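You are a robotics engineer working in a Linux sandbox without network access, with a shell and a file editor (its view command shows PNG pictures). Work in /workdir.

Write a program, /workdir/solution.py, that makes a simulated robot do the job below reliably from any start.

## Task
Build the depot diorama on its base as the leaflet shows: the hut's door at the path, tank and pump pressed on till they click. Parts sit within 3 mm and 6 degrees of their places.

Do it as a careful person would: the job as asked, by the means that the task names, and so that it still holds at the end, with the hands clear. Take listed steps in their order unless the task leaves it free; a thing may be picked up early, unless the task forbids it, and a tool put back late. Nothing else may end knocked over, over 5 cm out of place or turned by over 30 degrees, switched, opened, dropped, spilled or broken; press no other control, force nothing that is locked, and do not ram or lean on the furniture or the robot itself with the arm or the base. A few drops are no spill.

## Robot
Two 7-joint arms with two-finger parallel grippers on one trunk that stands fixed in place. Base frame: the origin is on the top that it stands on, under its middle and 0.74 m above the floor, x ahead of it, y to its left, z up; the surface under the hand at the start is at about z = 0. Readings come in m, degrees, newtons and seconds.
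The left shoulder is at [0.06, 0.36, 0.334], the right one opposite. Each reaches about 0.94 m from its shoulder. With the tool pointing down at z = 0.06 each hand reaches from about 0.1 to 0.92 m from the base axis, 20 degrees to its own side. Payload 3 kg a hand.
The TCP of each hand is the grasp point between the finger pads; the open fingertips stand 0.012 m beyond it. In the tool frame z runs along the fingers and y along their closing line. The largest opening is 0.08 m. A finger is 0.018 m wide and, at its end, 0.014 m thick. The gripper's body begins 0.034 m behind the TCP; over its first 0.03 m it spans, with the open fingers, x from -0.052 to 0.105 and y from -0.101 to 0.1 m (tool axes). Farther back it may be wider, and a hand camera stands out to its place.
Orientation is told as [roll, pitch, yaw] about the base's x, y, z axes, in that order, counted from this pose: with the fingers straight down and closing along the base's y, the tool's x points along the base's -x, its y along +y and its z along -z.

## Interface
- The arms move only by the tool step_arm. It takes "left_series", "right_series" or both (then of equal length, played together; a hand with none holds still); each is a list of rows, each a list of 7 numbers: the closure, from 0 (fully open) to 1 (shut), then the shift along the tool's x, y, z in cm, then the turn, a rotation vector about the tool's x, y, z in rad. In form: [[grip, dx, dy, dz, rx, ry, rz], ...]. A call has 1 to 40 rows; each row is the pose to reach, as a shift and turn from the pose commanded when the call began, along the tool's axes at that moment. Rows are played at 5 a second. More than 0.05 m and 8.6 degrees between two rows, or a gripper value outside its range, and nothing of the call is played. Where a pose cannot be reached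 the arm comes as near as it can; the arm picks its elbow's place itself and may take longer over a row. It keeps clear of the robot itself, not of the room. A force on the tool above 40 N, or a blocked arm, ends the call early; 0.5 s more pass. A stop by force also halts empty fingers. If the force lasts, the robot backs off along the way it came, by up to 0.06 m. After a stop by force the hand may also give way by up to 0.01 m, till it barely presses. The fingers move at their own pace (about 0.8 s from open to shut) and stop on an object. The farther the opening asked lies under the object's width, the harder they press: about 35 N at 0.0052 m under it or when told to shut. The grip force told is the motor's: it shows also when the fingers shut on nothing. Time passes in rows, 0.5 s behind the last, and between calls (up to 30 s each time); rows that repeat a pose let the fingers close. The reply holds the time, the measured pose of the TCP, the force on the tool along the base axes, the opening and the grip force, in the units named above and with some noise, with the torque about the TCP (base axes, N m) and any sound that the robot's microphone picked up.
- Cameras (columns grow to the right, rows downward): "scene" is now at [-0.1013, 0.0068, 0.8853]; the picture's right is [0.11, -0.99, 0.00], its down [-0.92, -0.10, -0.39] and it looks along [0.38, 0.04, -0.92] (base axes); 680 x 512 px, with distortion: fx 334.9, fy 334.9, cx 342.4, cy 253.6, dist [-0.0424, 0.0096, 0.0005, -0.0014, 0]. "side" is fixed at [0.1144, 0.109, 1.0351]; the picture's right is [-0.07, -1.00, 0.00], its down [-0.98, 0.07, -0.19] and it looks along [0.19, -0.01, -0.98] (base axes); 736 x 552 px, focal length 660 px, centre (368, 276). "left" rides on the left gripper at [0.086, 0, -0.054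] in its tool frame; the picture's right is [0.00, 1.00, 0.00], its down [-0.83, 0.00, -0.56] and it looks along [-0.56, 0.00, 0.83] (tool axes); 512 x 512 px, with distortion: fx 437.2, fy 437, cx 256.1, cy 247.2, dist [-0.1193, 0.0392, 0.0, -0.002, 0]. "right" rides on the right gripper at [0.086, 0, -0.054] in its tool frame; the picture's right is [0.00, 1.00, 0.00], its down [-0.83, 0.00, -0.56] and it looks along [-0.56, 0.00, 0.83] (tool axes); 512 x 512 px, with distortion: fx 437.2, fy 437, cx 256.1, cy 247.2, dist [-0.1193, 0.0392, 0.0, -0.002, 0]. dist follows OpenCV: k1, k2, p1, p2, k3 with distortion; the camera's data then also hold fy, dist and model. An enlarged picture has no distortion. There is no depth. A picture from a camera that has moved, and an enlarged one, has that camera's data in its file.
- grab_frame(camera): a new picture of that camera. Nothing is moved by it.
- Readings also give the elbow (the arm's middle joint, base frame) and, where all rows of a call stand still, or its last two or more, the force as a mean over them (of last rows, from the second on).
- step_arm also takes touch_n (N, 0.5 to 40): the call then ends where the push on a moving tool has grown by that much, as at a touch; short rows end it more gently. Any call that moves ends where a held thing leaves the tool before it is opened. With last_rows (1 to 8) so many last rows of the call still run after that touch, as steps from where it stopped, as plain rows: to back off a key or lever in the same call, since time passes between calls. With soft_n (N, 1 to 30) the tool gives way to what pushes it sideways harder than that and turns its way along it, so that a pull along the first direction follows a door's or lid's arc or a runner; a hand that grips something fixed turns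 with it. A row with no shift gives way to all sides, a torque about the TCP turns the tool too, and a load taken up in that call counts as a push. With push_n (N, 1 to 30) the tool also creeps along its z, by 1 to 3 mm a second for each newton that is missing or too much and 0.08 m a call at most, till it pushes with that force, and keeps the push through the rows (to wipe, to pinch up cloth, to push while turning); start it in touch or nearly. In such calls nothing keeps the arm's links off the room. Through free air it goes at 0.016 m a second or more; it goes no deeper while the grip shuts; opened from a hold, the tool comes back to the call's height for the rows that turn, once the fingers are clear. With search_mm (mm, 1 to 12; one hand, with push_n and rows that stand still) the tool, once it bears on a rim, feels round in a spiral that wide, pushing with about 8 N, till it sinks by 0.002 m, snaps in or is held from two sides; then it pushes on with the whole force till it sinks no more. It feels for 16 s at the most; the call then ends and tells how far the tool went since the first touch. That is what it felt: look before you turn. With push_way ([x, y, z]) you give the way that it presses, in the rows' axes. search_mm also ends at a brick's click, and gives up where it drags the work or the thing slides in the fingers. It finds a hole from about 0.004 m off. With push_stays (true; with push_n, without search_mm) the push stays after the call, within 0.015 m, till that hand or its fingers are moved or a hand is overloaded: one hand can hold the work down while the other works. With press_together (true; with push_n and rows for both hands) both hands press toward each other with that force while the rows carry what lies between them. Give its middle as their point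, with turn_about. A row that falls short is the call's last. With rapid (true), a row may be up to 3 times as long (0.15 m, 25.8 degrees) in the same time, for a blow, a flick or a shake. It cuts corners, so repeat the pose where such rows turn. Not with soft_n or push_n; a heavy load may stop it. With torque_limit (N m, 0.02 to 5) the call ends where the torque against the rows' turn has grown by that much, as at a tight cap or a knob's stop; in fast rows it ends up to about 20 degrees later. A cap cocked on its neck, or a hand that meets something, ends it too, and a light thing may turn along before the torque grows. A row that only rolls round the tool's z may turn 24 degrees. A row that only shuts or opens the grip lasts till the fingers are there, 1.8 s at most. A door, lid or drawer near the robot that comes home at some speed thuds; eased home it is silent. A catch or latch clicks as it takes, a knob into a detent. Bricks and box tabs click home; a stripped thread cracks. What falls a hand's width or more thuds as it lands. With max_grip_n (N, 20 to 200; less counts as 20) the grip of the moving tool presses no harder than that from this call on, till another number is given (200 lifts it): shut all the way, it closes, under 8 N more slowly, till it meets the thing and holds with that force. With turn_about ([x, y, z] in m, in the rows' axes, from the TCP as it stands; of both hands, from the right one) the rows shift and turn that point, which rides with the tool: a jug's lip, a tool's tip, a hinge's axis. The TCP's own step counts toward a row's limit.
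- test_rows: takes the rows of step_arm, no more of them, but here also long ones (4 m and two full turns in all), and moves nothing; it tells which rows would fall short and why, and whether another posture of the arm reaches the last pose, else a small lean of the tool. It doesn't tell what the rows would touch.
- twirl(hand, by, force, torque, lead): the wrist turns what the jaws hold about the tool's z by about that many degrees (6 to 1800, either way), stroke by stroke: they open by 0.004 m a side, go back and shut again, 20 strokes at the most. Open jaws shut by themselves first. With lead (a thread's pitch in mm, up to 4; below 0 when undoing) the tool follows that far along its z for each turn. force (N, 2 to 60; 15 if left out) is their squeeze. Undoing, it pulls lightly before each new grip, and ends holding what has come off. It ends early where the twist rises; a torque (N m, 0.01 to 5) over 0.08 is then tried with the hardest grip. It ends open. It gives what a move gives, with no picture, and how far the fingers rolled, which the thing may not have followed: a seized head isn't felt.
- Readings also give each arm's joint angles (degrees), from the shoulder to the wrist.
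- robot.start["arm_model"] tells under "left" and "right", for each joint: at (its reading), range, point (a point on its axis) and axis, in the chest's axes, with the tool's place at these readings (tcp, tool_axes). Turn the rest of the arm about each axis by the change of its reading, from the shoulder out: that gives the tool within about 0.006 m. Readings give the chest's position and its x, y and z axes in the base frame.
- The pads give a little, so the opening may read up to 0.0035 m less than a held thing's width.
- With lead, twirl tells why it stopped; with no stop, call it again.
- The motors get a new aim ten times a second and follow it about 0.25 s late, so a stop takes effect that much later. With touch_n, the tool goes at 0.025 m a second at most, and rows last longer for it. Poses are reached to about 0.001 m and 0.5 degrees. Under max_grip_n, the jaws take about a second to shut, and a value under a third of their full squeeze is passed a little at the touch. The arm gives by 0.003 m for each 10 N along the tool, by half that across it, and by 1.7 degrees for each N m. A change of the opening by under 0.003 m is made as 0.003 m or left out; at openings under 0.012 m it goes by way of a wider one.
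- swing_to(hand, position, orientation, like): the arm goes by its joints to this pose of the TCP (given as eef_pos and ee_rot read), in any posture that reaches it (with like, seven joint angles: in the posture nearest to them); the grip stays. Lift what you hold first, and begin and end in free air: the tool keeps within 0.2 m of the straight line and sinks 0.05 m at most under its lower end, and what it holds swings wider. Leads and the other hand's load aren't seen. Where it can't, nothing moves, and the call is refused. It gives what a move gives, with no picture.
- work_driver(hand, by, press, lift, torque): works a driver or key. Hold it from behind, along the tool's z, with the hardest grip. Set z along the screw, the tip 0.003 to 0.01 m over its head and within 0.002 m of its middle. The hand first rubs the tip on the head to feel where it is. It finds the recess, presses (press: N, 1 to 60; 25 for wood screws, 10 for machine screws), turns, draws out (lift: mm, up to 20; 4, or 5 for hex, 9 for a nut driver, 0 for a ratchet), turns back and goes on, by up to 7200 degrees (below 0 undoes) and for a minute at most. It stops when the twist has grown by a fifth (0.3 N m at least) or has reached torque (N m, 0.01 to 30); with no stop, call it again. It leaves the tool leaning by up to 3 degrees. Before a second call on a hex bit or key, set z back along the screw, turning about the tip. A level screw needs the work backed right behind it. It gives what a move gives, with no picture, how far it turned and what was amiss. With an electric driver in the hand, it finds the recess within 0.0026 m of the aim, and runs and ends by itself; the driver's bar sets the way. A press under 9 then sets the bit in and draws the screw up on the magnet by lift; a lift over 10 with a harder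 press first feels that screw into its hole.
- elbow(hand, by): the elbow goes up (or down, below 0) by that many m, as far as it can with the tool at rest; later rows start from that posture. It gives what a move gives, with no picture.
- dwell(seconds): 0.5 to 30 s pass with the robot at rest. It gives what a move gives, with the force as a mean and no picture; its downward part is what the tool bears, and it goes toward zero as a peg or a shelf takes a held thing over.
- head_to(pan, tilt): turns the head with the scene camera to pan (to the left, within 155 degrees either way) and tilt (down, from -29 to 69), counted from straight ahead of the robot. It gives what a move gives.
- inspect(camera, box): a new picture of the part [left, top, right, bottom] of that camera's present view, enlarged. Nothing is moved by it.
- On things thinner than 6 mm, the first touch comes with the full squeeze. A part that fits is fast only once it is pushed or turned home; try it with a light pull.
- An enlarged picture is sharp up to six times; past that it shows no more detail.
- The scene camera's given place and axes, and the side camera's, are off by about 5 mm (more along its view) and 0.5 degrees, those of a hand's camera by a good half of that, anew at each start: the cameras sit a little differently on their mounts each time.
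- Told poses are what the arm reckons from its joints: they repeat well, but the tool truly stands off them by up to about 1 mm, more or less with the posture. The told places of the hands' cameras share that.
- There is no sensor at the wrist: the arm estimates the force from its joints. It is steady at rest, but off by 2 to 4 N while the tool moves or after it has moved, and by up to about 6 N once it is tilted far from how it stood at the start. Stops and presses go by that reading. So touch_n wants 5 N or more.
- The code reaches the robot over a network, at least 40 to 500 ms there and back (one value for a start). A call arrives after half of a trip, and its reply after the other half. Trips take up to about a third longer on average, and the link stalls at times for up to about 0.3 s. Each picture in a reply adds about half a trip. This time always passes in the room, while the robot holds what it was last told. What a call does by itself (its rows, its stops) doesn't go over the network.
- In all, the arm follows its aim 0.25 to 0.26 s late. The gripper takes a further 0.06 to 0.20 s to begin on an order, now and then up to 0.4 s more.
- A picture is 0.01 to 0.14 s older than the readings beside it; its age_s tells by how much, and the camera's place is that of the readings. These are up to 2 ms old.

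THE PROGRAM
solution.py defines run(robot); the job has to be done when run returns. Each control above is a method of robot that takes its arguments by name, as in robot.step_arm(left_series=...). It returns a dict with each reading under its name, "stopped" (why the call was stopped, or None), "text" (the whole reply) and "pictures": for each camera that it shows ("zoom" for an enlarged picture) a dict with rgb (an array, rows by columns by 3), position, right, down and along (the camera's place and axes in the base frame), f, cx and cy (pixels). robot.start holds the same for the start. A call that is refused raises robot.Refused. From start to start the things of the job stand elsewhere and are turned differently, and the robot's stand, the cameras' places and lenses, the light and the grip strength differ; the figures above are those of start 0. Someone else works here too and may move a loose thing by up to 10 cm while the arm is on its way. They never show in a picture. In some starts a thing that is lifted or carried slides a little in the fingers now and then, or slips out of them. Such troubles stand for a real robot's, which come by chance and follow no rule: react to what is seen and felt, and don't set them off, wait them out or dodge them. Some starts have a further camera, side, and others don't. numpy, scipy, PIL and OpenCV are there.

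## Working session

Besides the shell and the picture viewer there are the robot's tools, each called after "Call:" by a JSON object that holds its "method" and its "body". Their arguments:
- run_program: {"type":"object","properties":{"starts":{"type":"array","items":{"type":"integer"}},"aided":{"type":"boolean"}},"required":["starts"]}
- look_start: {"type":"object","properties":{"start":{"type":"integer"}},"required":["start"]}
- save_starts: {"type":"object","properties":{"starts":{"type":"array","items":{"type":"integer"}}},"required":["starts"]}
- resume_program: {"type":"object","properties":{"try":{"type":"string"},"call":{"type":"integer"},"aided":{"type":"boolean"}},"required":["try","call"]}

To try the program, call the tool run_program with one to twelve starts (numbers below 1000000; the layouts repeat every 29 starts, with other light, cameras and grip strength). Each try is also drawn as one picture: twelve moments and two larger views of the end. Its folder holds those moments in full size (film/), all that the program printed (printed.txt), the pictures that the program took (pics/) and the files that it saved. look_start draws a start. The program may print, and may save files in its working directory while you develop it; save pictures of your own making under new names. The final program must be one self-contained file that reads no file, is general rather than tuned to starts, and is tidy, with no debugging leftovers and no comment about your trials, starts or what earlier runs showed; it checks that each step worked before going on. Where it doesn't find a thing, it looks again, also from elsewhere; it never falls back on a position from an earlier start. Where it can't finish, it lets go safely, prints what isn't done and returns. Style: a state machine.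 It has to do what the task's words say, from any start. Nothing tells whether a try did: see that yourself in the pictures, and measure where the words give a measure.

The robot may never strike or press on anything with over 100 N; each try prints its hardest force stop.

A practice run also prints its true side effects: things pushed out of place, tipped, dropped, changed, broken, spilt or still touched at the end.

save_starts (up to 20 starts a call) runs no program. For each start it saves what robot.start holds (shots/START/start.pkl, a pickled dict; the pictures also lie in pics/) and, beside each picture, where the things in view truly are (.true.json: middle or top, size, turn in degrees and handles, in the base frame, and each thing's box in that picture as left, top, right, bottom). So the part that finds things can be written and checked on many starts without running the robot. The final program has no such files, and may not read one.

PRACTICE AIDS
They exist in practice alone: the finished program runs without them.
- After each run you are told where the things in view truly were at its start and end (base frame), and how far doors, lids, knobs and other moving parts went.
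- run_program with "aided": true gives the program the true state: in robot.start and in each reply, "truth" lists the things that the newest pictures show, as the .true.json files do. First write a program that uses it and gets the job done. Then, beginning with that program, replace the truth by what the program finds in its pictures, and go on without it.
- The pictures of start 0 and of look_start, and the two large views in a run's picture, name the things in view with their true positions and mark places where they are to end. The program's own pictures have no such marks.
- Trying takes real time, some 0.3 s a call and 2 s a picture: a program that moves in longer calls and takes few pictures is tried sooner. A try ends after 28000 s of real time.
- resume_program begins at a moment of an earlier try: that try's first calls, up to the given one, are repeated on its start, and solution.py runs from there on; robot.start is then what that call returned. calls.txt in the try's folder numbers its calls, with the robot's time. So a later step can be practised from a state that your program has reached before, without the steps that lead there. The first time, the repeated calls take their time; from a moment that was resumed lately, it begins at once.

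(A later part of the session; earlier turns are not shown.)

```bash
cd /workdir; cat src/l_build.py
```

```text
# --------------------------------------------------------- the state machine

class State(enum.Enum):
    SURVEY = 'find the base, the boards and the parts'
    ARRANGE = 'see whether every seat on the base will have room for a hand'
    SLIDE = 'slide the base a little to make that room'
    CHOOSE = 'take up the next step of the leaflet'
    LOCATE = 'see the part and the base from near by'
    PLAN = 'choose the hand and the grip'
    REACH = 'go to the part and check that it is still there'
    GRASP = 'grip it and lift it'
    CARRY = 'bring it to its goal'
    EYE = 'see whether it still sits in the fingers as it was gripped'
    WITNESS = 'see from the side how it sits in the fingers'
    OFFER = 'hold it out to the other hand'
    REST = 'put it down'
    AIM = 'line it up with its seat'
    INSERT = 'ease it in and push it home'
    RELEASE = 'let go and back off'
    CHECK = 'see that it sits in its place'
    PRESS = 'press it home with the fingertips'
    INSPECT = 'look over the whole diorama'
    RECOVER = 'get clear after a trouble'
    FINISH = 'clear the hands away and report'


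PATIENCE, ROUNDS = 8, 2
HOVER = 2.5 * MM
SLENDER = ('pipe', 'tree', 'pole')


class Builder:
    """Each state is the method of its name; it returns the next state, or raises Trouble."""

    def __init__(self, robot):
        self.rig = Rig(robot)
        self.room = Room(self.rig.arms)
        self.crew = Crew(self.rig, self.room)
        self.built, self.troubles, self.rounds = {}, 0, collections.Counter()
        self.step = self.wanted = self.part = self.move = self.offered = None
        self.base_at_first = self.way_out = self.on_support = self.home = None
        self.barred, self.inspected, self.presses = [], set(), 0
        self.felt_home = self.doubted = self.witnessed = False
        self.state = State.SURVEY

    def run(self):
        while self.state is not None:
            self.state = self.advance()

    def advance(self):
        try:
            return getattr(self, self.state.name.lower())()
        except Trouble as trouble:
            print(f'Could not {self.state.value}: {trouble}.')
            self.troubles += trouble.gravity
            return State.RECOVER if self.troubles < 2 * PATIENCE else State.FINISH

    @property
    def hand(self):
        return self.move.hand

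    @property
    def tool(self):
        return self.rig.tool(self.hand)

    @property
    def in_hand(self):
        """The held part's pose in the tool's frame."""
        return self.crew.loads[self.hand][1]

    @property
    def support(self):
        return self.room.named(self.step.support)

    @property
    def up(self):
        return self.room.base.pose[:3, 2]

    def planner(self):
        return Planner(self.rig, self.room, self.part, self.step, self.barred, self.offered)

    def survey(self):
        self.crew.calibrate()
        for view in list(self.crew.overview()):
            self.room.note_clutter(view)
        for thing in self.room.things:
            if thing.kind != 'leaflet' and not thing.seen:
                any(thing.seen for _ in self.crew.comb(thing))
        return State.ARRANGE

    def arrange(self):
        base = self.part = self.room.base
        self.crew.sharpen(base)
        self.base_at_first = base.pose if self.base_at_first is None else self.base_at_first
        pose = handier_base(self.rig, self.room, self.base_at_first)
        self.move = pose is not None and self.planner().best_move(base.pose, Goals('seat', LIFT, [(0, pose)]), MOST_COST)
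        return State.REACH if self.move else State.CHOOSE

    def slide(self):
        tool, base = self.tool, self.room.base
        way = [pose @ inverse(self.in_hand) for pose in walk(self.room, self.move.goal)]
        stopped = self.rig.glide(self.hand, [shift(z=tool[2, 3] - pose[2, 3]) @ pose for pose in way], pace=0.004, touch_n=22)
        base.put(self.tool @ self.in_hand, 8 * MM)
        self.way_out, self.troubles = None, self.troubles + 2
        self.crew.let_go(self.hand, self.move.leave.opening)
        if stopped:
            raise Trouble('the base met something')
        return State.ARRANGE if self.troubles < PATIENCE else State.CHOOSE

    def choose(self):
        left = [step for step in STEPS if step not in self.built]
        ready = [step for step in left if self.rounds[step] < ROUNDS and not any(s.kind in step.needs for s in left)]
        self.step, self.part, self.barred, self.troubles = min(ready, key=self.rounds.__getitem__, default=None), None, [], 0
        if self.step is None:
            return State.INSPECT
        self.rounds[self.step] += 1
        self.wanted = self.room.loose(self.step.kind)
        return State.LOCATE

    def locate(self):
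        self.part = self.wanted
        self.crew.sharpen(self.room.base)
        self.crew.sharpen(self.part)
        return State.PLAN

    def plan(self):
        planner = self.planner()
        move = planner.plan()
        if move is None and self.offered is None:
            self.part, move = planner.clearing() or (self.part, None)
            if move is None and not self.room.upright(self.part, self.part.pose):
                move = planner.shifting()
        if move is None:
            self.part.blur = max(self.part.blur, 1.1 * SHARP)
            raise Trouble(f'no grip on the {self.part.kind} has room', gravity=3)
        self.move = move
        return State.REACH

    def reach(self):
        part, take, planned = self.part, self.move.take, self.part.pose
        self.barred.append((self.hand, take.tool))
        self.rig.set_jaws(self.hand, take.opening)
        self.crew.travel(self.hand, take.empty)
        if self.offered is None:
            self.crew.scan(self.hand)
        else:
            view = self.rig.view(self.hand, closely=True)
            view.screens += self.rig.hand_bodies(self.offered.hand)
            fit = fit_pose(part.solid, planned, [view], self.room.bodies(part), 4 * MM, leeway(1, 1, 2, 2), slack=SLACK[part.kind])
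            part.put(fit.pose if fit.quality > 0.5 else planned, MM)
        if not part.found:
            raise Trouble(f'the {part.kind} is gone from its place')
        point = apply(inverse(planned) @ take.tool, 3 * MM * Z)
        change = offset_from(part.pose, planned, point)
        if np.linalg.norm(change[:3]) > 8 * MM or np.linalg.norm(change[3:]) > 0.2:
            raise Trouble(f'the {part.kind} has been moved')
        planner = self.planner()
        take.tool = planner.off_floor(nudged(take.tool, change * [1, 1, 1, 0, 0, 1], 3 * MM * Z), self.move.grip.width)
        if take.tool is None or planner.hand_room(take.tool, self.move.grip, LIFT) is None:
            raise Trouble(f'there is no room at the {part.kind}')
        return State.GRASP

    def grasp(self):
        rig, hand, part, goal = self.rig, self.hand, self.part, self.move.take.tool
        self.way_out = goal @ shift(z=-BACK_OFF)
        rig.glide(hand, [self.way_out, goal @ shift(z=-0.7 * BACK_OFF)], pace=0.012)
        stopped = rig.glide(hand, [goal], pace=0.005, touch_n=7)
        if gap(self.tool, goal)[0] > 2.5 * MM:
            raise Trouble(f'the fingers did not get round the {part.kind}: {stopped}')
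        rig.set_jaws(hand, self.move.grip.width + 3 * MM, 0)
        amiss = abs(rig.opening(hand) + 0.5 * MM - self.move.grip.width) > 3 * MM
        if not self.crew.holds(hand) or (amiss and self.move.purpose != 'shift'):
            rig.set_jaws(hand, self.move.take.opening)
            raise Trouble(f'the fingers did not close on the {part.kind}')
        miss = inverse(self.tool) @ goal
        self.crew.loads[hand] = part.solid, shift(y=-miss[1, 3]) @ miss @ inverse(self.move.grip.pose)
        if part is self.room.base:
            return State.SLIDE
        part.held, self.doubted, self.witnessed = True, False, False
        if self.offered is not None:
            giver, opening, self.offered, self.way_out = self.offered.hand, self.offered.leave.opening, None, None
            self.crew.let_go(giver, opening)
            self.crew.park(giver)
        else:
            self.way_out = shift(z=LIFT) @ self.tool
            if rig.glide(hand, [self.way_out], pace=0.005, touch_n=25):
                raise Trouble(f'the {part.kind} did not come up')
        return State.CARRY if self.measure_held([rig.view(hand)]).quality > 0.45 else State.WITNESS

    def fit_held(self, views, slip=None):
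        """Fits the held part in views: near its known pose in the fingers, or loosely after a slip from that."""
        part, tool = self.part, self.tool
        wobble = 0.4 if self.witnessed or part.kind in WALLS + ('roof', 'trestle', 'fence') else 4
        slip, slide, swivel = (np.eye(4), 0.5, wobble) if slip is None else (slip, 4, 6)
        start = tool @ slip @ self.in_hand
        prior = held_leeway(tool, apply(start, part.solid.centre), (slide, 0.3, slide), (wobble, swivel, wobble))
        reach = (2 + 2 * slide) * MM
        return fit_pose(part.solid, start, views, self.room.bodies(part), reach, prior, slack=SLACK[part.kind])

    def note_held(self, pose):
        if not self.crew.holds(self.hand):
            raise Trouble(f'the {self.part.kind} has slipped out')
        self.crew.loads[self.hand] = self.part.solid, inverse(self.tool) @ pose
        self.part.put(pose, MM)

    def measure_held(self, views):
        fit = self.fit_held(views)
        self.note_held(fit.pose)
        return fit

    def has_slid(self, views):
        """Measures the held part by its own hand's camera, and tells whether it seems to have slid."""
        fit = self.measure_held(views)
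        slides = SLIDES[:1] if fit.quality > 0.88 else SLIDES
        return fit.quality < 0.55 or any(self.fit_held(views, slip).beats(fit, 0.5) for slip in slides)

    def carry(self):
        self.way_out, before = None, self.tool
        self.crew.sharpen(self.room.base)
        move = self.planner().delivery(self.move, Grip(self.part.solid, inverse(self.in_hand)))
        if move is None:
            raise Trouble(f'the {self.part.kind} sits badly in the fingers')
        self.move, self.on_support = move, inverse(self.support.pose) @ move.goal
        self.crew.travel(self.hand, move.leave.posture if move.purpose == 'offer' else move.leave.laden)
        self.witnessed &= gap(before, self.tool)[0] < 0.08
        return State.EYE

    def eye(self):
        views, purpose = [self.rig.view(self.hand)], self.move.purpose
        self.doubted |= self.has_slid(views) or (purpose == 'seat' and self.part.kind in SLENDER)
        if self.doubted and not self.witnessed:
            return State.WITNESS
        self.barred.append((self.hand, self.move.leave.tool))
        if purpose == 'seat':
            self.sight(views, 4 * MM)
        return {'seat': State.AIM, 'offer': State.OFFER}.get(purpose, State.REST)

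    def witness(self):
        self.way_out, self.troubles = None, self.troubles + 0.25
        views = [self.rig.view(self.hand)] + self.crew.side_views(self.hand, self.part)
        best = kept = self.fit_held(views)
        for slips, enough in ((SLIDES, 0.9), (SWIVELS, 0.62)):
            for fit in (self.fit_held(views, slip) for slip in slips if best.quality < enough):
                best = fit if fit.beats(kept, 0.3) and fit.quality > max(best.quality, 0.4) else best
        self.note_held(best.pose)
        if best is not kept:
            self.note_held(self.fit_held(views, np.eye(4)).pose)
        self.doubted, self.witnessed = False, True
        return State.CARRY

    def offer(self):
        self.move.leave.tool, self.move.leave.posture = self.tool, self.rig.posture(self.hand)
        self.offered = self.move
        return State.PLAN

    def rest(self):
        self.way_out, goal = self.tool, self.move.goal @ inverse(self.in_hand)
        self.rig.glide(self.hand, [shift(z=8 * MM) @ goal], pace=0.005, touch_n=6)
        self.rig.glide(self.hand, [shift(z=-MM) @ goal], pace=0.0015, touch_n=5)
        self.part.put(self.tool @ self.in_hand, 5 * MM)
        self.part.held, self.way_out = False, None
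        self.crew.let_go(self.hand, self.move.leave.opening)
        self.crew.scan(self.hand)
        self.troubles += 1
        return State.LOCATE if self.troubles < PATIENCE else State.CHOOSE

    def sight(self, views, reach):
        """Measures the support in views from the present posture, and notes the tool's pose that seats the part."""
        self.room.follow(self.support, views, reach)
        if not self.support.found:
            raise Trouble('the base is not where it was')
        self.home = self.support.pose @ self.on_support @ inverse(self.in_hand)

    def aim(self):
        rig, hand, solid, self.way_out = self.rig, self.hand, self.part.solid, self.tool
        rim = self.step.depth - self.step.misfit(self.on_support)[1]
        self.crew.ease(hand, shift(*self.up * (rim + 8 * MM)) @ self.home, self.up, 0.6 * MM)
        foot = padded(apply(self.tool @ self.in_hand, solid.outer[solid.outer[:, 2] < 3 * MM]), 0.015)
        views = [rig.view(hand)] + ([rig.view(hand, foot)] if rig.zoom_box(hand, foot) else [])
        if self.has_slid(views) and not self.witnessed:
            raise Trouble(f'the {self.part.kind} may have slid in the fingers')
        self.sight(views, 1.5 * MM)
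        self.crew.ease(hand, shift(*self.up * (rim + HOVER)) @ self.home, self.up)
        return State.INSERT

    def shortfall(self):
        return (self.tool[:3, 3] - self.home[:3, 3]) @ self.up

    def insert(self):
        rig, hand, step, up, rim = self.rig, self.hand, self.step, self.up, self.shortfall() - HOVER
        entered, fully = max(rim - 5 * MM, 0.45 * rim), step.misfit(self.on_support)[1] < MM
        self.way_out, clicks = shift(*up * LIFT) @ self.tool, rig.clicks
        rig.glide(hand, [shift(*up * -min(9 * MM, self.shortfall())) @ self.tool], pace=0.0015, touch_n=6)
        if self.shortfall() > entered and self.crew.holds(hand):
            rig.push(hand, -up, 12, search_mm=2)
        if self.shortfall() > entered and rig.clicks == clicks:
            raise Trouble(f'the {step.kind} does not go in')
        rig.glide(hand, [shift(*up * -(self.shortfall() + 4 * MM * fully)) @ self.tool], pace=0.003, touch_n=10)
        if fully:
            rig.push(hand, -up, 30 if step.clicks else 12)
        down = abs(self.shortfall()) < 1.5 * MM
        self.felt_home = rig.clicks > clicks if step.clicks else fully and down
        if not down and not step.clicks:
            if not -2.5 * MM < self.shortfall() < max(3.5 * MM, step.depth - 0.018) or self.has_slid([rig.view(hand)]):
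                raise Trouble(f'the {step.kind} is not in its seat')
        return State.RELEASE

    def release(self):
        self.part.put(self.tool @ self.in_hand, 2 * MM, self.support)
        self.part.held, self.way_out, self.presses = False, None, 0
        self.crew.let_go(self.hand, self.move.leave.opening)
        return State.CHECK

    def check(self):
        part, step = self.part, self.step
        part.built = True
        fit = self.room.seated(part, step, self.rig.view(self.hand))
        if fit.quality < 0.55:
            fit = self.room.seated(part, step, self.crew.look_at(part.centre, 0.22, part))
        aside, above, askew = step.misfit(inverse(self.support.pose) @ fit.pose)
        there = fit.quality > 0.45 and aside < 3 * MM and askew < 6
        if self.felt_home if step.clicks else there and above < (3 * MM if self.felt_home else 1.2 * MM):
            self.built[step] = part
            return State.CHOOSE
        if there and self.presses < 2:
            return State.PRESS
        part.put(fit.pose, 2 * SHARP, self.room.base)
        part.built, part.seen = False, fit.quality > 0.45
        raise Trouble(f'the {part.kind} does not sit right')

    def press(self):
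        self.presses += 1
        move = self.planner().pressing()
        if move is None:
            raise Trouble(f'no hand gets on top of the {self.part.kind}')
        rig, self.move, clicks = self.rig, move, self.rig.clicks
        self.crew.travel(self.hand, move.leave.empty)
        rig.set_jaws(self.hand, 0)
        fit = self.room.seated(self.part, self.step, rig.view(self.hand))
        top = self.part.solid.high[2] * Z
        goal = shift(*apply(fit.pose, top) - apply(move.leave.tool, TIP_LENGTH * Z)) @ move.leave.tool
        self.way_out = shift(z=LIFT) @ goal
        self.crew.ease(self.hand, shift(z=6 * MM) @ goal, Z, 0.6 * MM)
        rig.glide(self.hand, [shift(z=-self.step.depth) @ goal], pace=0.002, touch_n=7)
        rig.push(self.hand, -Z, 30 if self.step.clicks else 12, seconds=2)
        proud = apply(inverse(self.support.pose @ self.step.seat) @ self.tool, TIP_LENGTH * Z)[2] - top[2]
        self.felt_home = rig.clicks > clicks or proud < 1.2 * MM
        rig.glide(self.hand, [self.way_out, goal @ shift(z=-BACK_OFF)], pace=0.008)
        self.way_out = None
        return State.CHECK

    def inspect(self):
        unseen = [step for step in self.built if step not in self.inspected]
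        self.inspected.update(unseen)
        view = self.crew.look_at(self.room.base.centre + 0.03 * Z, 0.42) if unseen else None
        for step in unseen:
            part = self.built[step]
            if self.room.seated(part, step, view).quality > 0.55:
                continue
            if self.room.seated(part, step, self.crew.look_at(part.centre, 0.25, part)).quality < 0.4 and step.kind not in WALLS:
                part.built = part.seen = False
                del self.built[step]
        return State.CHOOSE if unseen else State.FINISH

    def recover(self):
        part, way_out, self.way_out = self.part, self.way_out, None
        for hand in HANDS:
            if self.crew.loads[hand] and not self.crew.holds(hand):
                self.room.lose(part, self.rig.tool(hand) @ self.crew.loads[hand][1])
                self.crew.loads[hand], self.offered = (), None
        if way_out is not None:
            self.rig.glide(self.hand, [frame(self.tool[:3, :3], way_out[:3, 3])], pace=0.005, touch_n=25)
        if self.offered is not None:
            self.crew.park(other(self.offered.hand))
            self.move, self.offered = self.offered, None
        if part is None:
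            return State.CHOOSE
        if part.held and self.troubles < PATIENCE + 3:
            self.move.purpose = self.move.purpose if self.troubles < PATIENCE else None
            self.doubted, self.witnessed = True, False
            return State.CARRY
        if part.held:
            self.room.lose(part, self.tool @ self.in_hand)
            self.crew.set_down(self.hand)
        if self.troubles >= PATIENCE:
            part.built = False
            return State.CHOOSE
        return State.ARRANGE if part is self.room.base else State.CHECK if part.built else State.LOCATE

    def finish(self):
        for hand in sorted(HANDS, key=lambda h: not self.crew.loads[h]):
            try:
                self.crew.set_down(hand)
                self.crew.park(hand)
            except Trouble as trouble:
                print(f'Could not clear the {hand} hand away: {trouble}.')
        left = [step.kind for step in STEPS if step not in self.built]
        print(f'Not done: {", ".join(left)}.' if left else 'The diorama is built.')


def run(robot):
    Builder(robot).run()
```

```bash
cd /workdir; cat src/i_plan.py
```

```text
# ------------------------------------------------- grips and how to use them

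NEVER = np.inf
# Where a part can be gripped: point (mm), closing line, width (mm), and the costs to seat it and to offer it so.
HOLDS = {
    **{kind: [((0, 0, 42), Y, 5, 0, NEVER), ((0, 0, 49), Y, 5, 0.4, NEVER), ((half - 18, 0, 46), Y, 5, 1.5, NEVER),
              ((half - 8, 0, 40), Y, 5, NEVER, 0), ((half - 11, 0, 28), Z, 56, NEVER, 1)]
       for kind, half in zip(WALLS, (47, 31, 47))},
    'base': [((HUT[0] + 50, HUT[1] - 34, 56), line, 14, 0, NEVER) for line in (X, Y)],
    'roof': [((0, 0, 40), Y, 22, 0, NEVER), ((0, 0, 45), X, 22, 0.2, NEVER), ((0, 0, 49.5), X, 22, 1, NEVER),
             ((0, 0, -2), Y, 61, NEVER, 1)],
    'pipe': [((0, 0, 23), Y, 10, 0, NEVER), ((0, 0, 20), Y, 10, 0.1, NEVER), ((0, 0, 17), Y, 10, 0.3, NEVER),
             ((0, 0, 11), Y, 10, NEVER, 0), ((0, 0, 4), Y, 10, NEVER, 1), ((0, 0, 35), Y, 16.4, 0.7, NEVER),
             ((0, 0, 20.5), Z, 41, NEVER, NEVER)],
    'trestle': [((0, 0, 78), Y, 46, 0, NEVER), ((13, 0, 79), Y, 46, 0.5, NEVER), ((17, 0, 55), Y, 39.8, 3, 1),
                ((17, 0, 35), Y, 39.8, NEVER, 0), ((17, 0, 12), Y, 39.8, NEVER, 0.3)],
    'tank': [((0, 0, 21), Y, 45, 0, NEVER), ((0, 0, 31), Y, 46, 0.6, NEVER), ((0, 0, 6), Y, 45, NEVER, 0)],
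    'pump': [((0, 0, 21), Y, 17.3, 0, NEVER), ((0, 0, 15), Y, 17.3, 0.3, 0), ((0, 0, 31), Y, 18.8, 0.3, NEVER),
             ((0, 0, 37), Y, 18.8, 0.8, NEVER), ((0, 0, 46), Y, 15.6, NEVER, NEVER), ((0, 0, 3), Y, 20.4, NEVER, 0.5),
             ((0, 0, 25.5), Z, 51, NEVER, NEVER)],
    'tree': [((0, 0, 99.5), Y, 21.6, 0, 0.5), ((0, 0, 27), Y, 9.8, 1, 0), ((0, 0, 12), Y, 9.8, NEVER, 0.5)],
    'pole': [((0, 0, 119), Y, 7, 0, NEVER), ((0, 0, 100), Y, 7.2, 0.5, NEVER), ((0, 0, 70), Y, 7.4, 0.3, 0)],
    'fence': [((0, 0, 37), Y, 4.8, 0, NEVER), ((0, 0, 42), Y, 4.8, 0.3, NEVER), ((12, 0, 38), Y, 4.8, 0.5, NEVER),
              ((28, 0, 40), Y, 6, 1.5, 0), ((0, 0, 38), X, 74, 2, 0.5)],
}
STEADY = ('roof', 'tank', 'pump', 'trestle')
# The ways in which a part may be put down to be gripped anew, with their costs.
RESTS = {kind: [(*lies[0], 1)] * (kind not in ('roof', 'tank')) + [(Y, 0, 0)] * (kind in STEADY)
         for kind, lies in LIES.items()}
FINGERTIP = np.array([(side * x, 0, z) for side in (-1, 1) for x, z in ((9, -6), (9, 9), (6.5, 12.3))]) * MM
TIP_LENGTH = FINGERTIP[:, 2].max()
MEETING, ALOFT = (0.38, 0, 0.3), 0.2
FAIR_COST, MOST_COST = 4.5, 22
ELBOW_ROOM = 0.2


def symmetries(kind, step):
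    return np.array([turn(Z, yaw) for yaw in range(0, 360, 360 // FOLDS[kind] if FOLDS[kind] else step)])


def lean_cost(tools):
    """A cost for tools that lean; near the table also for a slanting closing line and a camera that hangs low."""
    lean = np.degrees(np.arccos(np.clip(-tools[..., 2, 2], -1, 1)))
    roll = np.degrees(np.arcsin(np.minimum(np.abs(tools[..., 2, 1]), 1)))
    lowest = (tools[..., 2, :3] @ HAND_CORNERS.T).min(-1) + tools[..., 2, 3]
    low = lean / 90 + (lean / 60) ** 3 + (roll / 14) ** 2 + 0.6 * np.maximum(-tools[..., 2, 0], 0)
    return np.where(tools[..., 2, 3] > ALOFT, np.where(lean > 115, np.inf, (lean / 90) ** 2),
                    np.where((lean > 82) | (roll > 33) | (lowest < 4 * MM), np.inf, low))


def breadth(skin, margin, behind):
    """How wide points in the tool's frame are, where they lie between the pads or so far behind them."""
    x, y, z = np.abs(skin[:, 0]), np.abs(skin[:, 1]), skin[:, 2]
    return 2 * y[(x < 9 * MM + margin) & (y < 0.055) & (z < 12 * MM + margin) & (z > -6 * MM - behind)].max(initial=0)


class Grip:
    """The tool's pose on a part, the width between its pads, and the width that its fingers have to pass."""

    def __init__(self, solid, pose):
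        skin = apply(inverse(pose), solid.skin)
        self.pose, self.width, self.girth = pose, breadth(skin, 0, 0), breadth(skin, 3 * MM, 1)
        shanks = hand_boxes(self.width, self.width)[[-5, -4, -2, -1]]
        self.possible = self.girth < FULL_OPENING - 4 * MM and box_gap(HAND_BOXES, skin) > 3 * MM and box_gap(shanks, skin) > 0


class Stop:
    """The hand where it takes or leaves a part, with its postures there, backed off empty, and lifted with the part."""

    def __init__(self, tool, opening, postures, cost):
        self.tool, self.opening, self.cost = tool, opening, cost
        self.posture, self.empty, self.laden = postures


class Move:
    """One hand takes a part and brings it to a goal: its seat, the other hand, or a rest on the table."""

    def __init__(self, purpose, hand, grip, take, leave, goal, cost):
        self.purpose, self.hand, self.grip, self.cost = purpose, hand, grip, cost
        self.take, self.leave, self.goal = take, leave, goal


class Goals:
    """Poses that a part may be brought to for one purpose, their costs, and from how high it is lowered there."""

    def __init__(self, purpose, lift, choices):
        self.purpose, self.lift = purpose, lift
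        self.costs = np.array([cost for cost, _ in choices], float)
        self.poses = np.reshape([pose for _, pose in choices], (-1, 4, 4))

    def strike(self, pose):
        self.costs[np.all(self.poses == pose, (1, 2))] = np.inf


class Planner:
    """Chooses the hand and the grip that bring a part to its seat, by way of a rest if need be."""

    def __init__(self, rig, room, part, step, barred, offer=None, ignored=(), caution=1.0):
        """barred lists (hand, tool) that have failed; offer is the move by which a hand holds the part out.

        caution scales the margins that the arm and the hand keep.
        """
        self.rig, self.room, self.part, self.step, self.barred, self.caution = rig, room, part, step, barred, caution
        self.rooms, self.stops = {}, {}
        if offer is None:
            self.obstacles = Obstacles(room, (part, *ignored))
            self.spaces = {hand: Space(rig, hand, self.obstacles, PARK[other(hand)]) for hand in HANDS}
        else:
            self.obstacles = Obstacles(room, (part,), [apply(offer.leave.tool, hand_skin(offer.grip.width, offer.leave.opening))])
            self.spaces = {other(offer.hand): Space(rig, other(offer.hand), self.obstacles, offer.leave.posture)}

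    def grips(self, pose, goals):
        """(least cost of the move, cost, the part's pose once gripped, tool on it, width) for a part that lies so."""
        kind, found = self.part.kind, []
        poses = pose @ symmetries(kind, 15)
        lying = abs(pose[2, 2]) < 0.5 and pose[2, 3] < ALOFT
        if lying and not FOLDS[kind]:
            poses = poses @ turn(Z, np.degrees(np.arctan2(pose[2, 1], pose[2, 0])))
        pliant = (lying and not FOLDS[kind]) or (kind == 'roof' and not self.part.held)
        for point, line, width, to_seat, to_offer in HOLDS[kind]:
            cost = {'seat': to_seat, 'offer': to_offer, 'rest': min(to_seat, to_offer, 2)}[goals.purpose]
            point, along = np.multiply(point, MM), X if line is Z else -Z
            square = frame(np.c_[np.cross(line, along), line, along])
            gripped, extras = self.squeezed(poses, point, line) if pliant else (poses, 0)
            flips = () if cost is NEVER else (0, 180) if point[0] or line is Z else (0,)
            tilts = [0] if line is Z and not FOLDS[kind] else np.arange(-180, 180, 7.5)
            for tilt, flip in itertools.product(tilts, flips):
                grip = shift(*point) @ turn(line, tilt) @ square @ turn(Z, flip) @ shift(z=-3 * MM)
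                costs = cost + extras + lean_cost(gripped @ grip)
                later = (lean_cost(goals.poses @ grip) + goals.costs).min(initial=np.inf)
                found += [(c + later, c, p, grip, width * MM) for c, p in zip(costs, gripped) if c + later < np.inf]
        return sorted(found, key=lambda option: option[0])

    def rough_grips(self, pose):
        """Like grips, but across the part's middle from any side: such a grip only serves to shift it."""
        solid, found = self.part.solid, []
        middle, tilts = shift(*apply(pose, solid.centre)), (-26, -20, -12, 0, 12, 24, 35, 44)
        for yaw, aside, tilt in itertools.product(range(0, 360, 10), range(-10, 11, 5), tilts):
            tool = middle @ turn(Z, yaw) @ frame(DOWN, aside * MM * X) @ turn(Y, tilt) @ shift(z=-3 * MM)
            grip = Grip(solid, inverse(pose) @ tool)
            cost = lean_cost(tool) + (grip.girth - grip.width) / (2 * MM) + abs(aside) / 10
            found += [(cost, cost, pose, grip.pose, grip.width)] * bool(grip.width > 4 * MM)
        return sorted(found, key=lambda option: option[0])

    def squeezed(self, poses, point, line):
        """The poses into which closing fingers can turn a part that lies loose, and their costs."""
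        axis, pivot = poses[0, :3, 2], apply(poses[0], point)
        if line is Z:
            return about(pivot, swing_onto(axis, axis * [1, 1, 0])) @ poses, 5 * abs(axis[2])
        skews = np.array([0, -12, 12, -24, 24, -36, 36])
        costs = (skews / 16) ** 2 + np.abs(skews) * self.part.solid.radius
        return np.vstack([about(pivot, turn(Z, skew)) @ poses for skew in skews]), np.repeat(costs, len(poses))

    def off_floor(self, tool, width):
        """A tool slid up along its pads till the fingertips clear the floor, or None if they would miss the part."""
        tips = apply(tool, np.vstack([FINGERTIP + (0, side * (width / 2 + y), 0) for side in (-1, 1) for y in (0, 0.018)]))
        up = unit(Z - tool[2, 1] * tool[:3, 1])
        rise = max((self.room.level(tips) + 1.3 * MM - tips[:, 2]).max(), 0) / up[2]
        overlap = ((FINGERTIP - 3 * MM * Z) @ tool[:3, :3].T @ -up).max() - rise
        return shift(*up * rise) @ tool if overlap > 0.8 * MM else None

    def hand_room(self, tool, grip, lift):
        """The opening with which the hand fits in at a pose, and a cost for the tightness; or None."""
        corners, least = apply(tool, HAND_CORNERS), 4 * MM * self.caution
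        body = min((corners[:, 2] - self.room.level(corners)).min(), self.obstacles.to_wall(corners).min())
        if body < least:
            return None
        near = self.obstacles.near(apply(tool, -0.07 * Z), 0.17)
        near = apply(inverse(tool), near[near[:, 2] > self.room.level(tool[:3, 3]) + 0.8 * MM])
        swept = np.array([[0, 0, -BACK_OFF], [0, 0, 0]])
        for share in (0, 0.5, 1) if tool[2, 2] > -0.99 else (0,):
            body = body > least and min(body, box_gap(HAND_BOXES + swept, near - tool[2, :3] * lift * share))
        for play in (6 * MM, 4 * MM, 2.5 * MM, 1.3 * MM) if body > least else ():
            opening = min(grip.girth + 2 * play, FULL_OPENING)
            fingers = hand_boxes(grip.width, opening)[len(HAND_BOXES):] + swept
            if box_gap(fingers, near, 3 * MM) > min(0.6 * play, 2 * MM) * self.caution:
                return opening, 120 * max(0.016 - body, 0) + max(3 * MM / play - 0.7, 0)
        return None

    def stop(self, hand, tool, grip, lift):
        """How a hand would stand at a pose, or None if it can't."""
        key, lift = tool.round(4).tobytes(), lift - LIFT * (1 - self.caution)
        if np.linalg.norm(apply(tool, -TOOL_LENGTH * Z) - self.rig.arms[hand].shoulder) > 0.8:
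            return None
        if key not in self.rooms:
            self.rooms[key] = self.hand_room(tool, grip, lift)
        if (hand, key) not in self.stops:
            self.stops[hand, key] = self.rooms[key] and self.stand(hand, tool, lift, *self.rooms[key])
        return self.stops[hand, key]

    def stand(self, hand, tool, lift, opening, tightness):
        """The stop at a pose in the easiest posture from which the arm can back off and lift, or None."""
        space, shares = self.spaces[hand], np.linspace(0.25, 1, 4)
        failures = sum(h == hand and np.all(np.less(gap(t, tool), (0.008, 12))) for h, t in self.barred)
        for posture, cost in list(zip(*space.postures(tool, least=0.012 * self.caution)))[:12:int(3 * self.caution)]:
            empty = space.arm.follow(posture, [tool @ shift(z=-BACK_OFF * share) for share in shares])
            laden = space.arm.follow(posture, [shift(z=lift * share) @ tool for share in shares])
            if empty is not None and laden is not None and space.gaps(np.r_[empty, laden])[0].min() > 0.012 * self.caution:
                cost += tightness + 2 * failures + 6 * max(0.2 - space.arm.spare(np.r_[empty, laden]).min(), 0)
                return Stop(tool, opening, (posture, empty[-1], laden[-1]), cost)
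        return None

    def best_leave(self, hand, grip, goals, bound=np.inf):
        """(cost, stop, goal) of the cheapest of the goals that a hand can reach with a grip."""
        best = bound, None, None
        tools = goals.poses @ grip.pose
        costs = lean_cost(tools) + goals.costs
        for k in np.argsort(costs, kind='stable')[:40]:
            stop = self.stop(hand, tools[k], grip, goals.lift) if costs[k] + 0.25 < best[0] else None
            if stop and costs[k] + stop.cost < best[0]:
                best = costs[k] + stop.cost, stop, goals.poses[k]
        return best

    def best_move(self, pose, goals, bound, hands=HANDS):
        """The cheapest move of the part from a pose to one of the goals, or None if none is under the bound."""
        best, options = None, self.rough_grips(pose) if goals.purpose == 'shift' else self.grips(pose, goals)
        for least, cost, gripped, grip, width in options[:1500]:
            if least + 0.6 >= bound:
                break
            tool = self.off_floor(gripped @ grip, width)
            grip = None if tool is None else Grip(self.part.solid, inverse(gripped) @ tool)
            if grip is None or not grip.possible or abs(grip.width - width) > max(1.3 * MM, 3 * SLACK[self.part.kind]):
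                continue
            before = Grip(self.part.solid, inverse(pose) @ tool)
            before.width = grip.width
            for hand in sorted(self.spaces.keys() & hands):
                take = self.stop(hand, tool, before, LIFT)
                if take and least + take.cost + 0.25 < bound:
                    more, leave, goal = self.best_leave(hand, grip, goals, bound - cost - take.cost)
                    if leave:
                        bound = cost + take.cost + more
                        best = Move(goals.purpose, hand, grip, take, leave, goal, bound)
        return best

    def open_places(self, *shunned):
        """(cost, place, level) of open places on the table or a board, away from shunned points."""
        solid, middle = self.part.solid, self.room.base.centre[1]
        spots = lattice((0.12, middle - 0.55), (0.56, middle + 0.45), 0.02).reshape(-1, 2) @ np.eye(2, 3)
        levels = self.room.level(spots[:, None] + lathe([(solid.radius + 0.015, 0)], sides=8))
        tall = self.obstacles.points[self.obstacles.points[:, 2] > 0.011]
        room = cKDTree(tall[:, :2]).query(spots[:, :2])[0]
        reaches = np.array([np.linalg.norm((spots - s.arm.shoulder)[:, :2], axis=1) for s in self.spaces.values()])
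        costs = 20 * np.maximum(0.13 - room, 0) + 6 * np.maximum(np.abs(reaches - 0.48) - 0.14, 0).sum(0)
        costs[(np.ptp(levels, axis=1) > 0) | (room < 0.7 * solid.radius + 0.015)] = np.inf
        for point in shunned:
            costs[np.linalg.norm(spots - point, axis=1) < ELBOW_ROOM] = np.inf
        for _ in range(4):
            k = costs.argmin()
            if costs[k] < np.inf:
                yield costs[k], spots[k], levels[k, 0]
            costs[np.linalg.norm(spots - spots[k], axis=1) < 0.12] = np.inf

    def rests(self, *shunned):
        """The part lying or standing in an open place."""
        kind = self.part.kind
        ways = [(cost, turn(Z, yaw) @ turn(axis, angle) @ roll) for axis, angle, cost in RESTS[kind]
                for roll in (symmetries(kind, 90) if angle else [np.eye(4)]) for yaw in range(0, 360, 45)]
        return Goals('rest', LIFT, [(cost + more, set_on(self.part.solid, way, place, level))
                                    for cost, place, level in self.open_places(*shunned) for more, way in ways])

    def seats(self):
        """The part on its seat in each turn that looks alike, and short of it for a grip that leaves no room."""
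        seat, depth = self.room.named(self.step.support).pose @ self.step.seat, self.step.depth
        return Goals('seat', depth + LIFT, [(cost, shift(z=depth * short) @ seat @ copy)
                                            for short, cost in ((0, 0), (0.25, 2), (0.5, 3))
                                            for copy in symmetries(self.part.kind, 30)])

    def offers(self, giver):
        """The part in the air between the arms, with its top toward the hand that is to take it."""
        lean = X if giver == 'left' else -X
        return Goals('offer', LIFT, [((tilt / 90) ** 2, shift(*MEETING) @ turn(lean, tilt) @ turn(Z, yaw) @ shift(*-self.part.solid.centre))
                                     for tilt in (15, 45, 75) for yaw in range(0, 360, 90 if FOLDS[self.part.kind] else 45)])

    def takeover(self, offer, bound):
        """The cheapest move by which the other hand seats a part that is held out, or None."""
        after = Planner(self.rig, self.room, self.part, self.step, self.barred, offer, caution=self.caution)
        return after.best_move(offer.goal, self.seats(), bound)

    def handover(self, pose, bound):
        """The cheapest move that holds the part out so that the other hand can seat it, or None."""
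        best = None
        for giver in HANDS:
            offers, taker = self.offers(giver), self.rig.arms[other(giver)]
            near = np.linalg.norm(self.seats().poses[0, :2, 3] - taker.shoulder[:2]) < 0.85
            for _ in range(3 * near):
                move = self.best_move(pose, offers, bound - 1, [giver])
                if move is None:
                    break
                then = self.takeover(move, bound - move.cost)
                if then:
                    move.cost += then.cost
                    best, bound = move, move.cost
                    break
                offers.strike(move.goal)
        return best

    def onward(self, pose, bound):
        """The move that seats the part from a pose, or hands it over if that is easier; or None."""
        direct = self.best_move(pose, self.seats(), min(bound, 3 * FAIR_COST))
        if len(self.spaces) < 2 or (direct and direct.cost < FAIR_COST):
            return direct
        return self.handover(pose, direct.cost if direct else bound) or direct

    def by_way_of(self, goals, rival=None):
        """A move to one of the goals from which the part goes on more easily than by a rival move, else that one."""
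        fallback, bound = rival, rival.cost if rival else MOST_COST + FAIR_COST
        for _ in range(4):
            move = self.best_move(self.part.pose, goals, bound - FAIR_COST)
            if move is None or self.onward(move.goal, bound - move.cost):
                return move or fallback
            fallback = fallback or move
            goals.strike(move.goal)
        return fallback

    def plan(self):
        """The next move for the part, or None."""
        best = self.onward(self.part.pose, MOST_COST)
        if len(self.spaces) < 2 or (best and best.cost < 2 * FAIR_COST):
            return best
        return self.by_way_of(self.rests(), best)

    def shifting(self):
        """The move that takes the part as it lies to an open place, or None."""
        attitude = frame(self.part.pose[:3, :3])
        choices = [(cost, set_on(self.part.solid, turn(Z, yaw) @ attitude, place, level + MM))
                   for cost, place, level in self.open_places() for yaw in range(0, 360, 45)]
        return self.by_way_of(Goals('shift', LIFT, choices))

    def clearing(self):
        """A loose neighbour that keeps the hands from the part, and the move that stands it aside; or None."""
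        for thing in self.room.parts:
            near = thing.found and np.linalg.norm(thing.centre - self.part.centre) < ELBOW_ROOM
            if not near or thing is self.part or thing.built or thing.kind not in STEADY:
                continue
            if Planner(self.rig, self.room, self.part, self.step, self.barred, ignored=[thing]).plan():
                mover = Planner(self.rig, self.room, thing, self.step, self.barred)
                rests = mover.rests(self.part.centre)
                rests.costs += 5 * (rests.poses[:, 2, 2] < 0.9)
                move = mover.best_move(thing.pose, rests, MOST_COST)
                if move:
                    return thing, move
        return None

    def delivery(self, planned, grip):
        """The move for a part as it truly sits in the hand: as planned if it can be, else the next best; or None."""
        hand = planned.hand
        kept, offers = lambda: Goals(planned.purpose, LIFT, [(0, planned.goal)]), lambda: self.offers(hand)
        choices = {'seat': (self.seats, offers), 'offer': (offers,), None: ()}.get(planned.purpose, (kept,))
        for goals in (make() for make in choices + (self.rests,)):
            goals.costs += 1.5 * np.any(goals.poses != planned.goal, (1, 2))
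            for _ in range(6):
                cost, leave, goal = self.best_leave(hand, grip, goals)
                move = Move(goals.purpose, hand, grip, planned.take, leave, goal, cost)
                if leave and (goals.purpose != 'offer' or self.takeover(move, MOST_COST)):
                    return move
                goals.strike(goal)
        return None

    def pressing(self):
        """The move that sets shut fingertips on top of the part, or None."""
        top = shift(z=self.part.solid.high[2] + TIP_LENGTH) @ frame(DOWN)
        grip, place = Grip(self.part.solid, top), apply(self.part.pose, top[:3, 3] - TIP_LENGTH * Z)
        upright = shift(*place - self.part.solid.high[2] * Z)
        goals = Goals('press', LIFT, [(abs(lean) / 5, about(place, turn(Z, yaw) @ turn(Y, lean)) @ upright)
                                      for yaw in range(0, 360, 30) for lean in (0, 15, 30)])
        moves = [Move('press', hand, grip, None, leave, goal, cost)
                 for hand in HANDS for cost, leave, goal in [self.best_leave(hand, grip, goals)] if leave]
        return min(moves, key=lambda move: move.cost, default=None)
```

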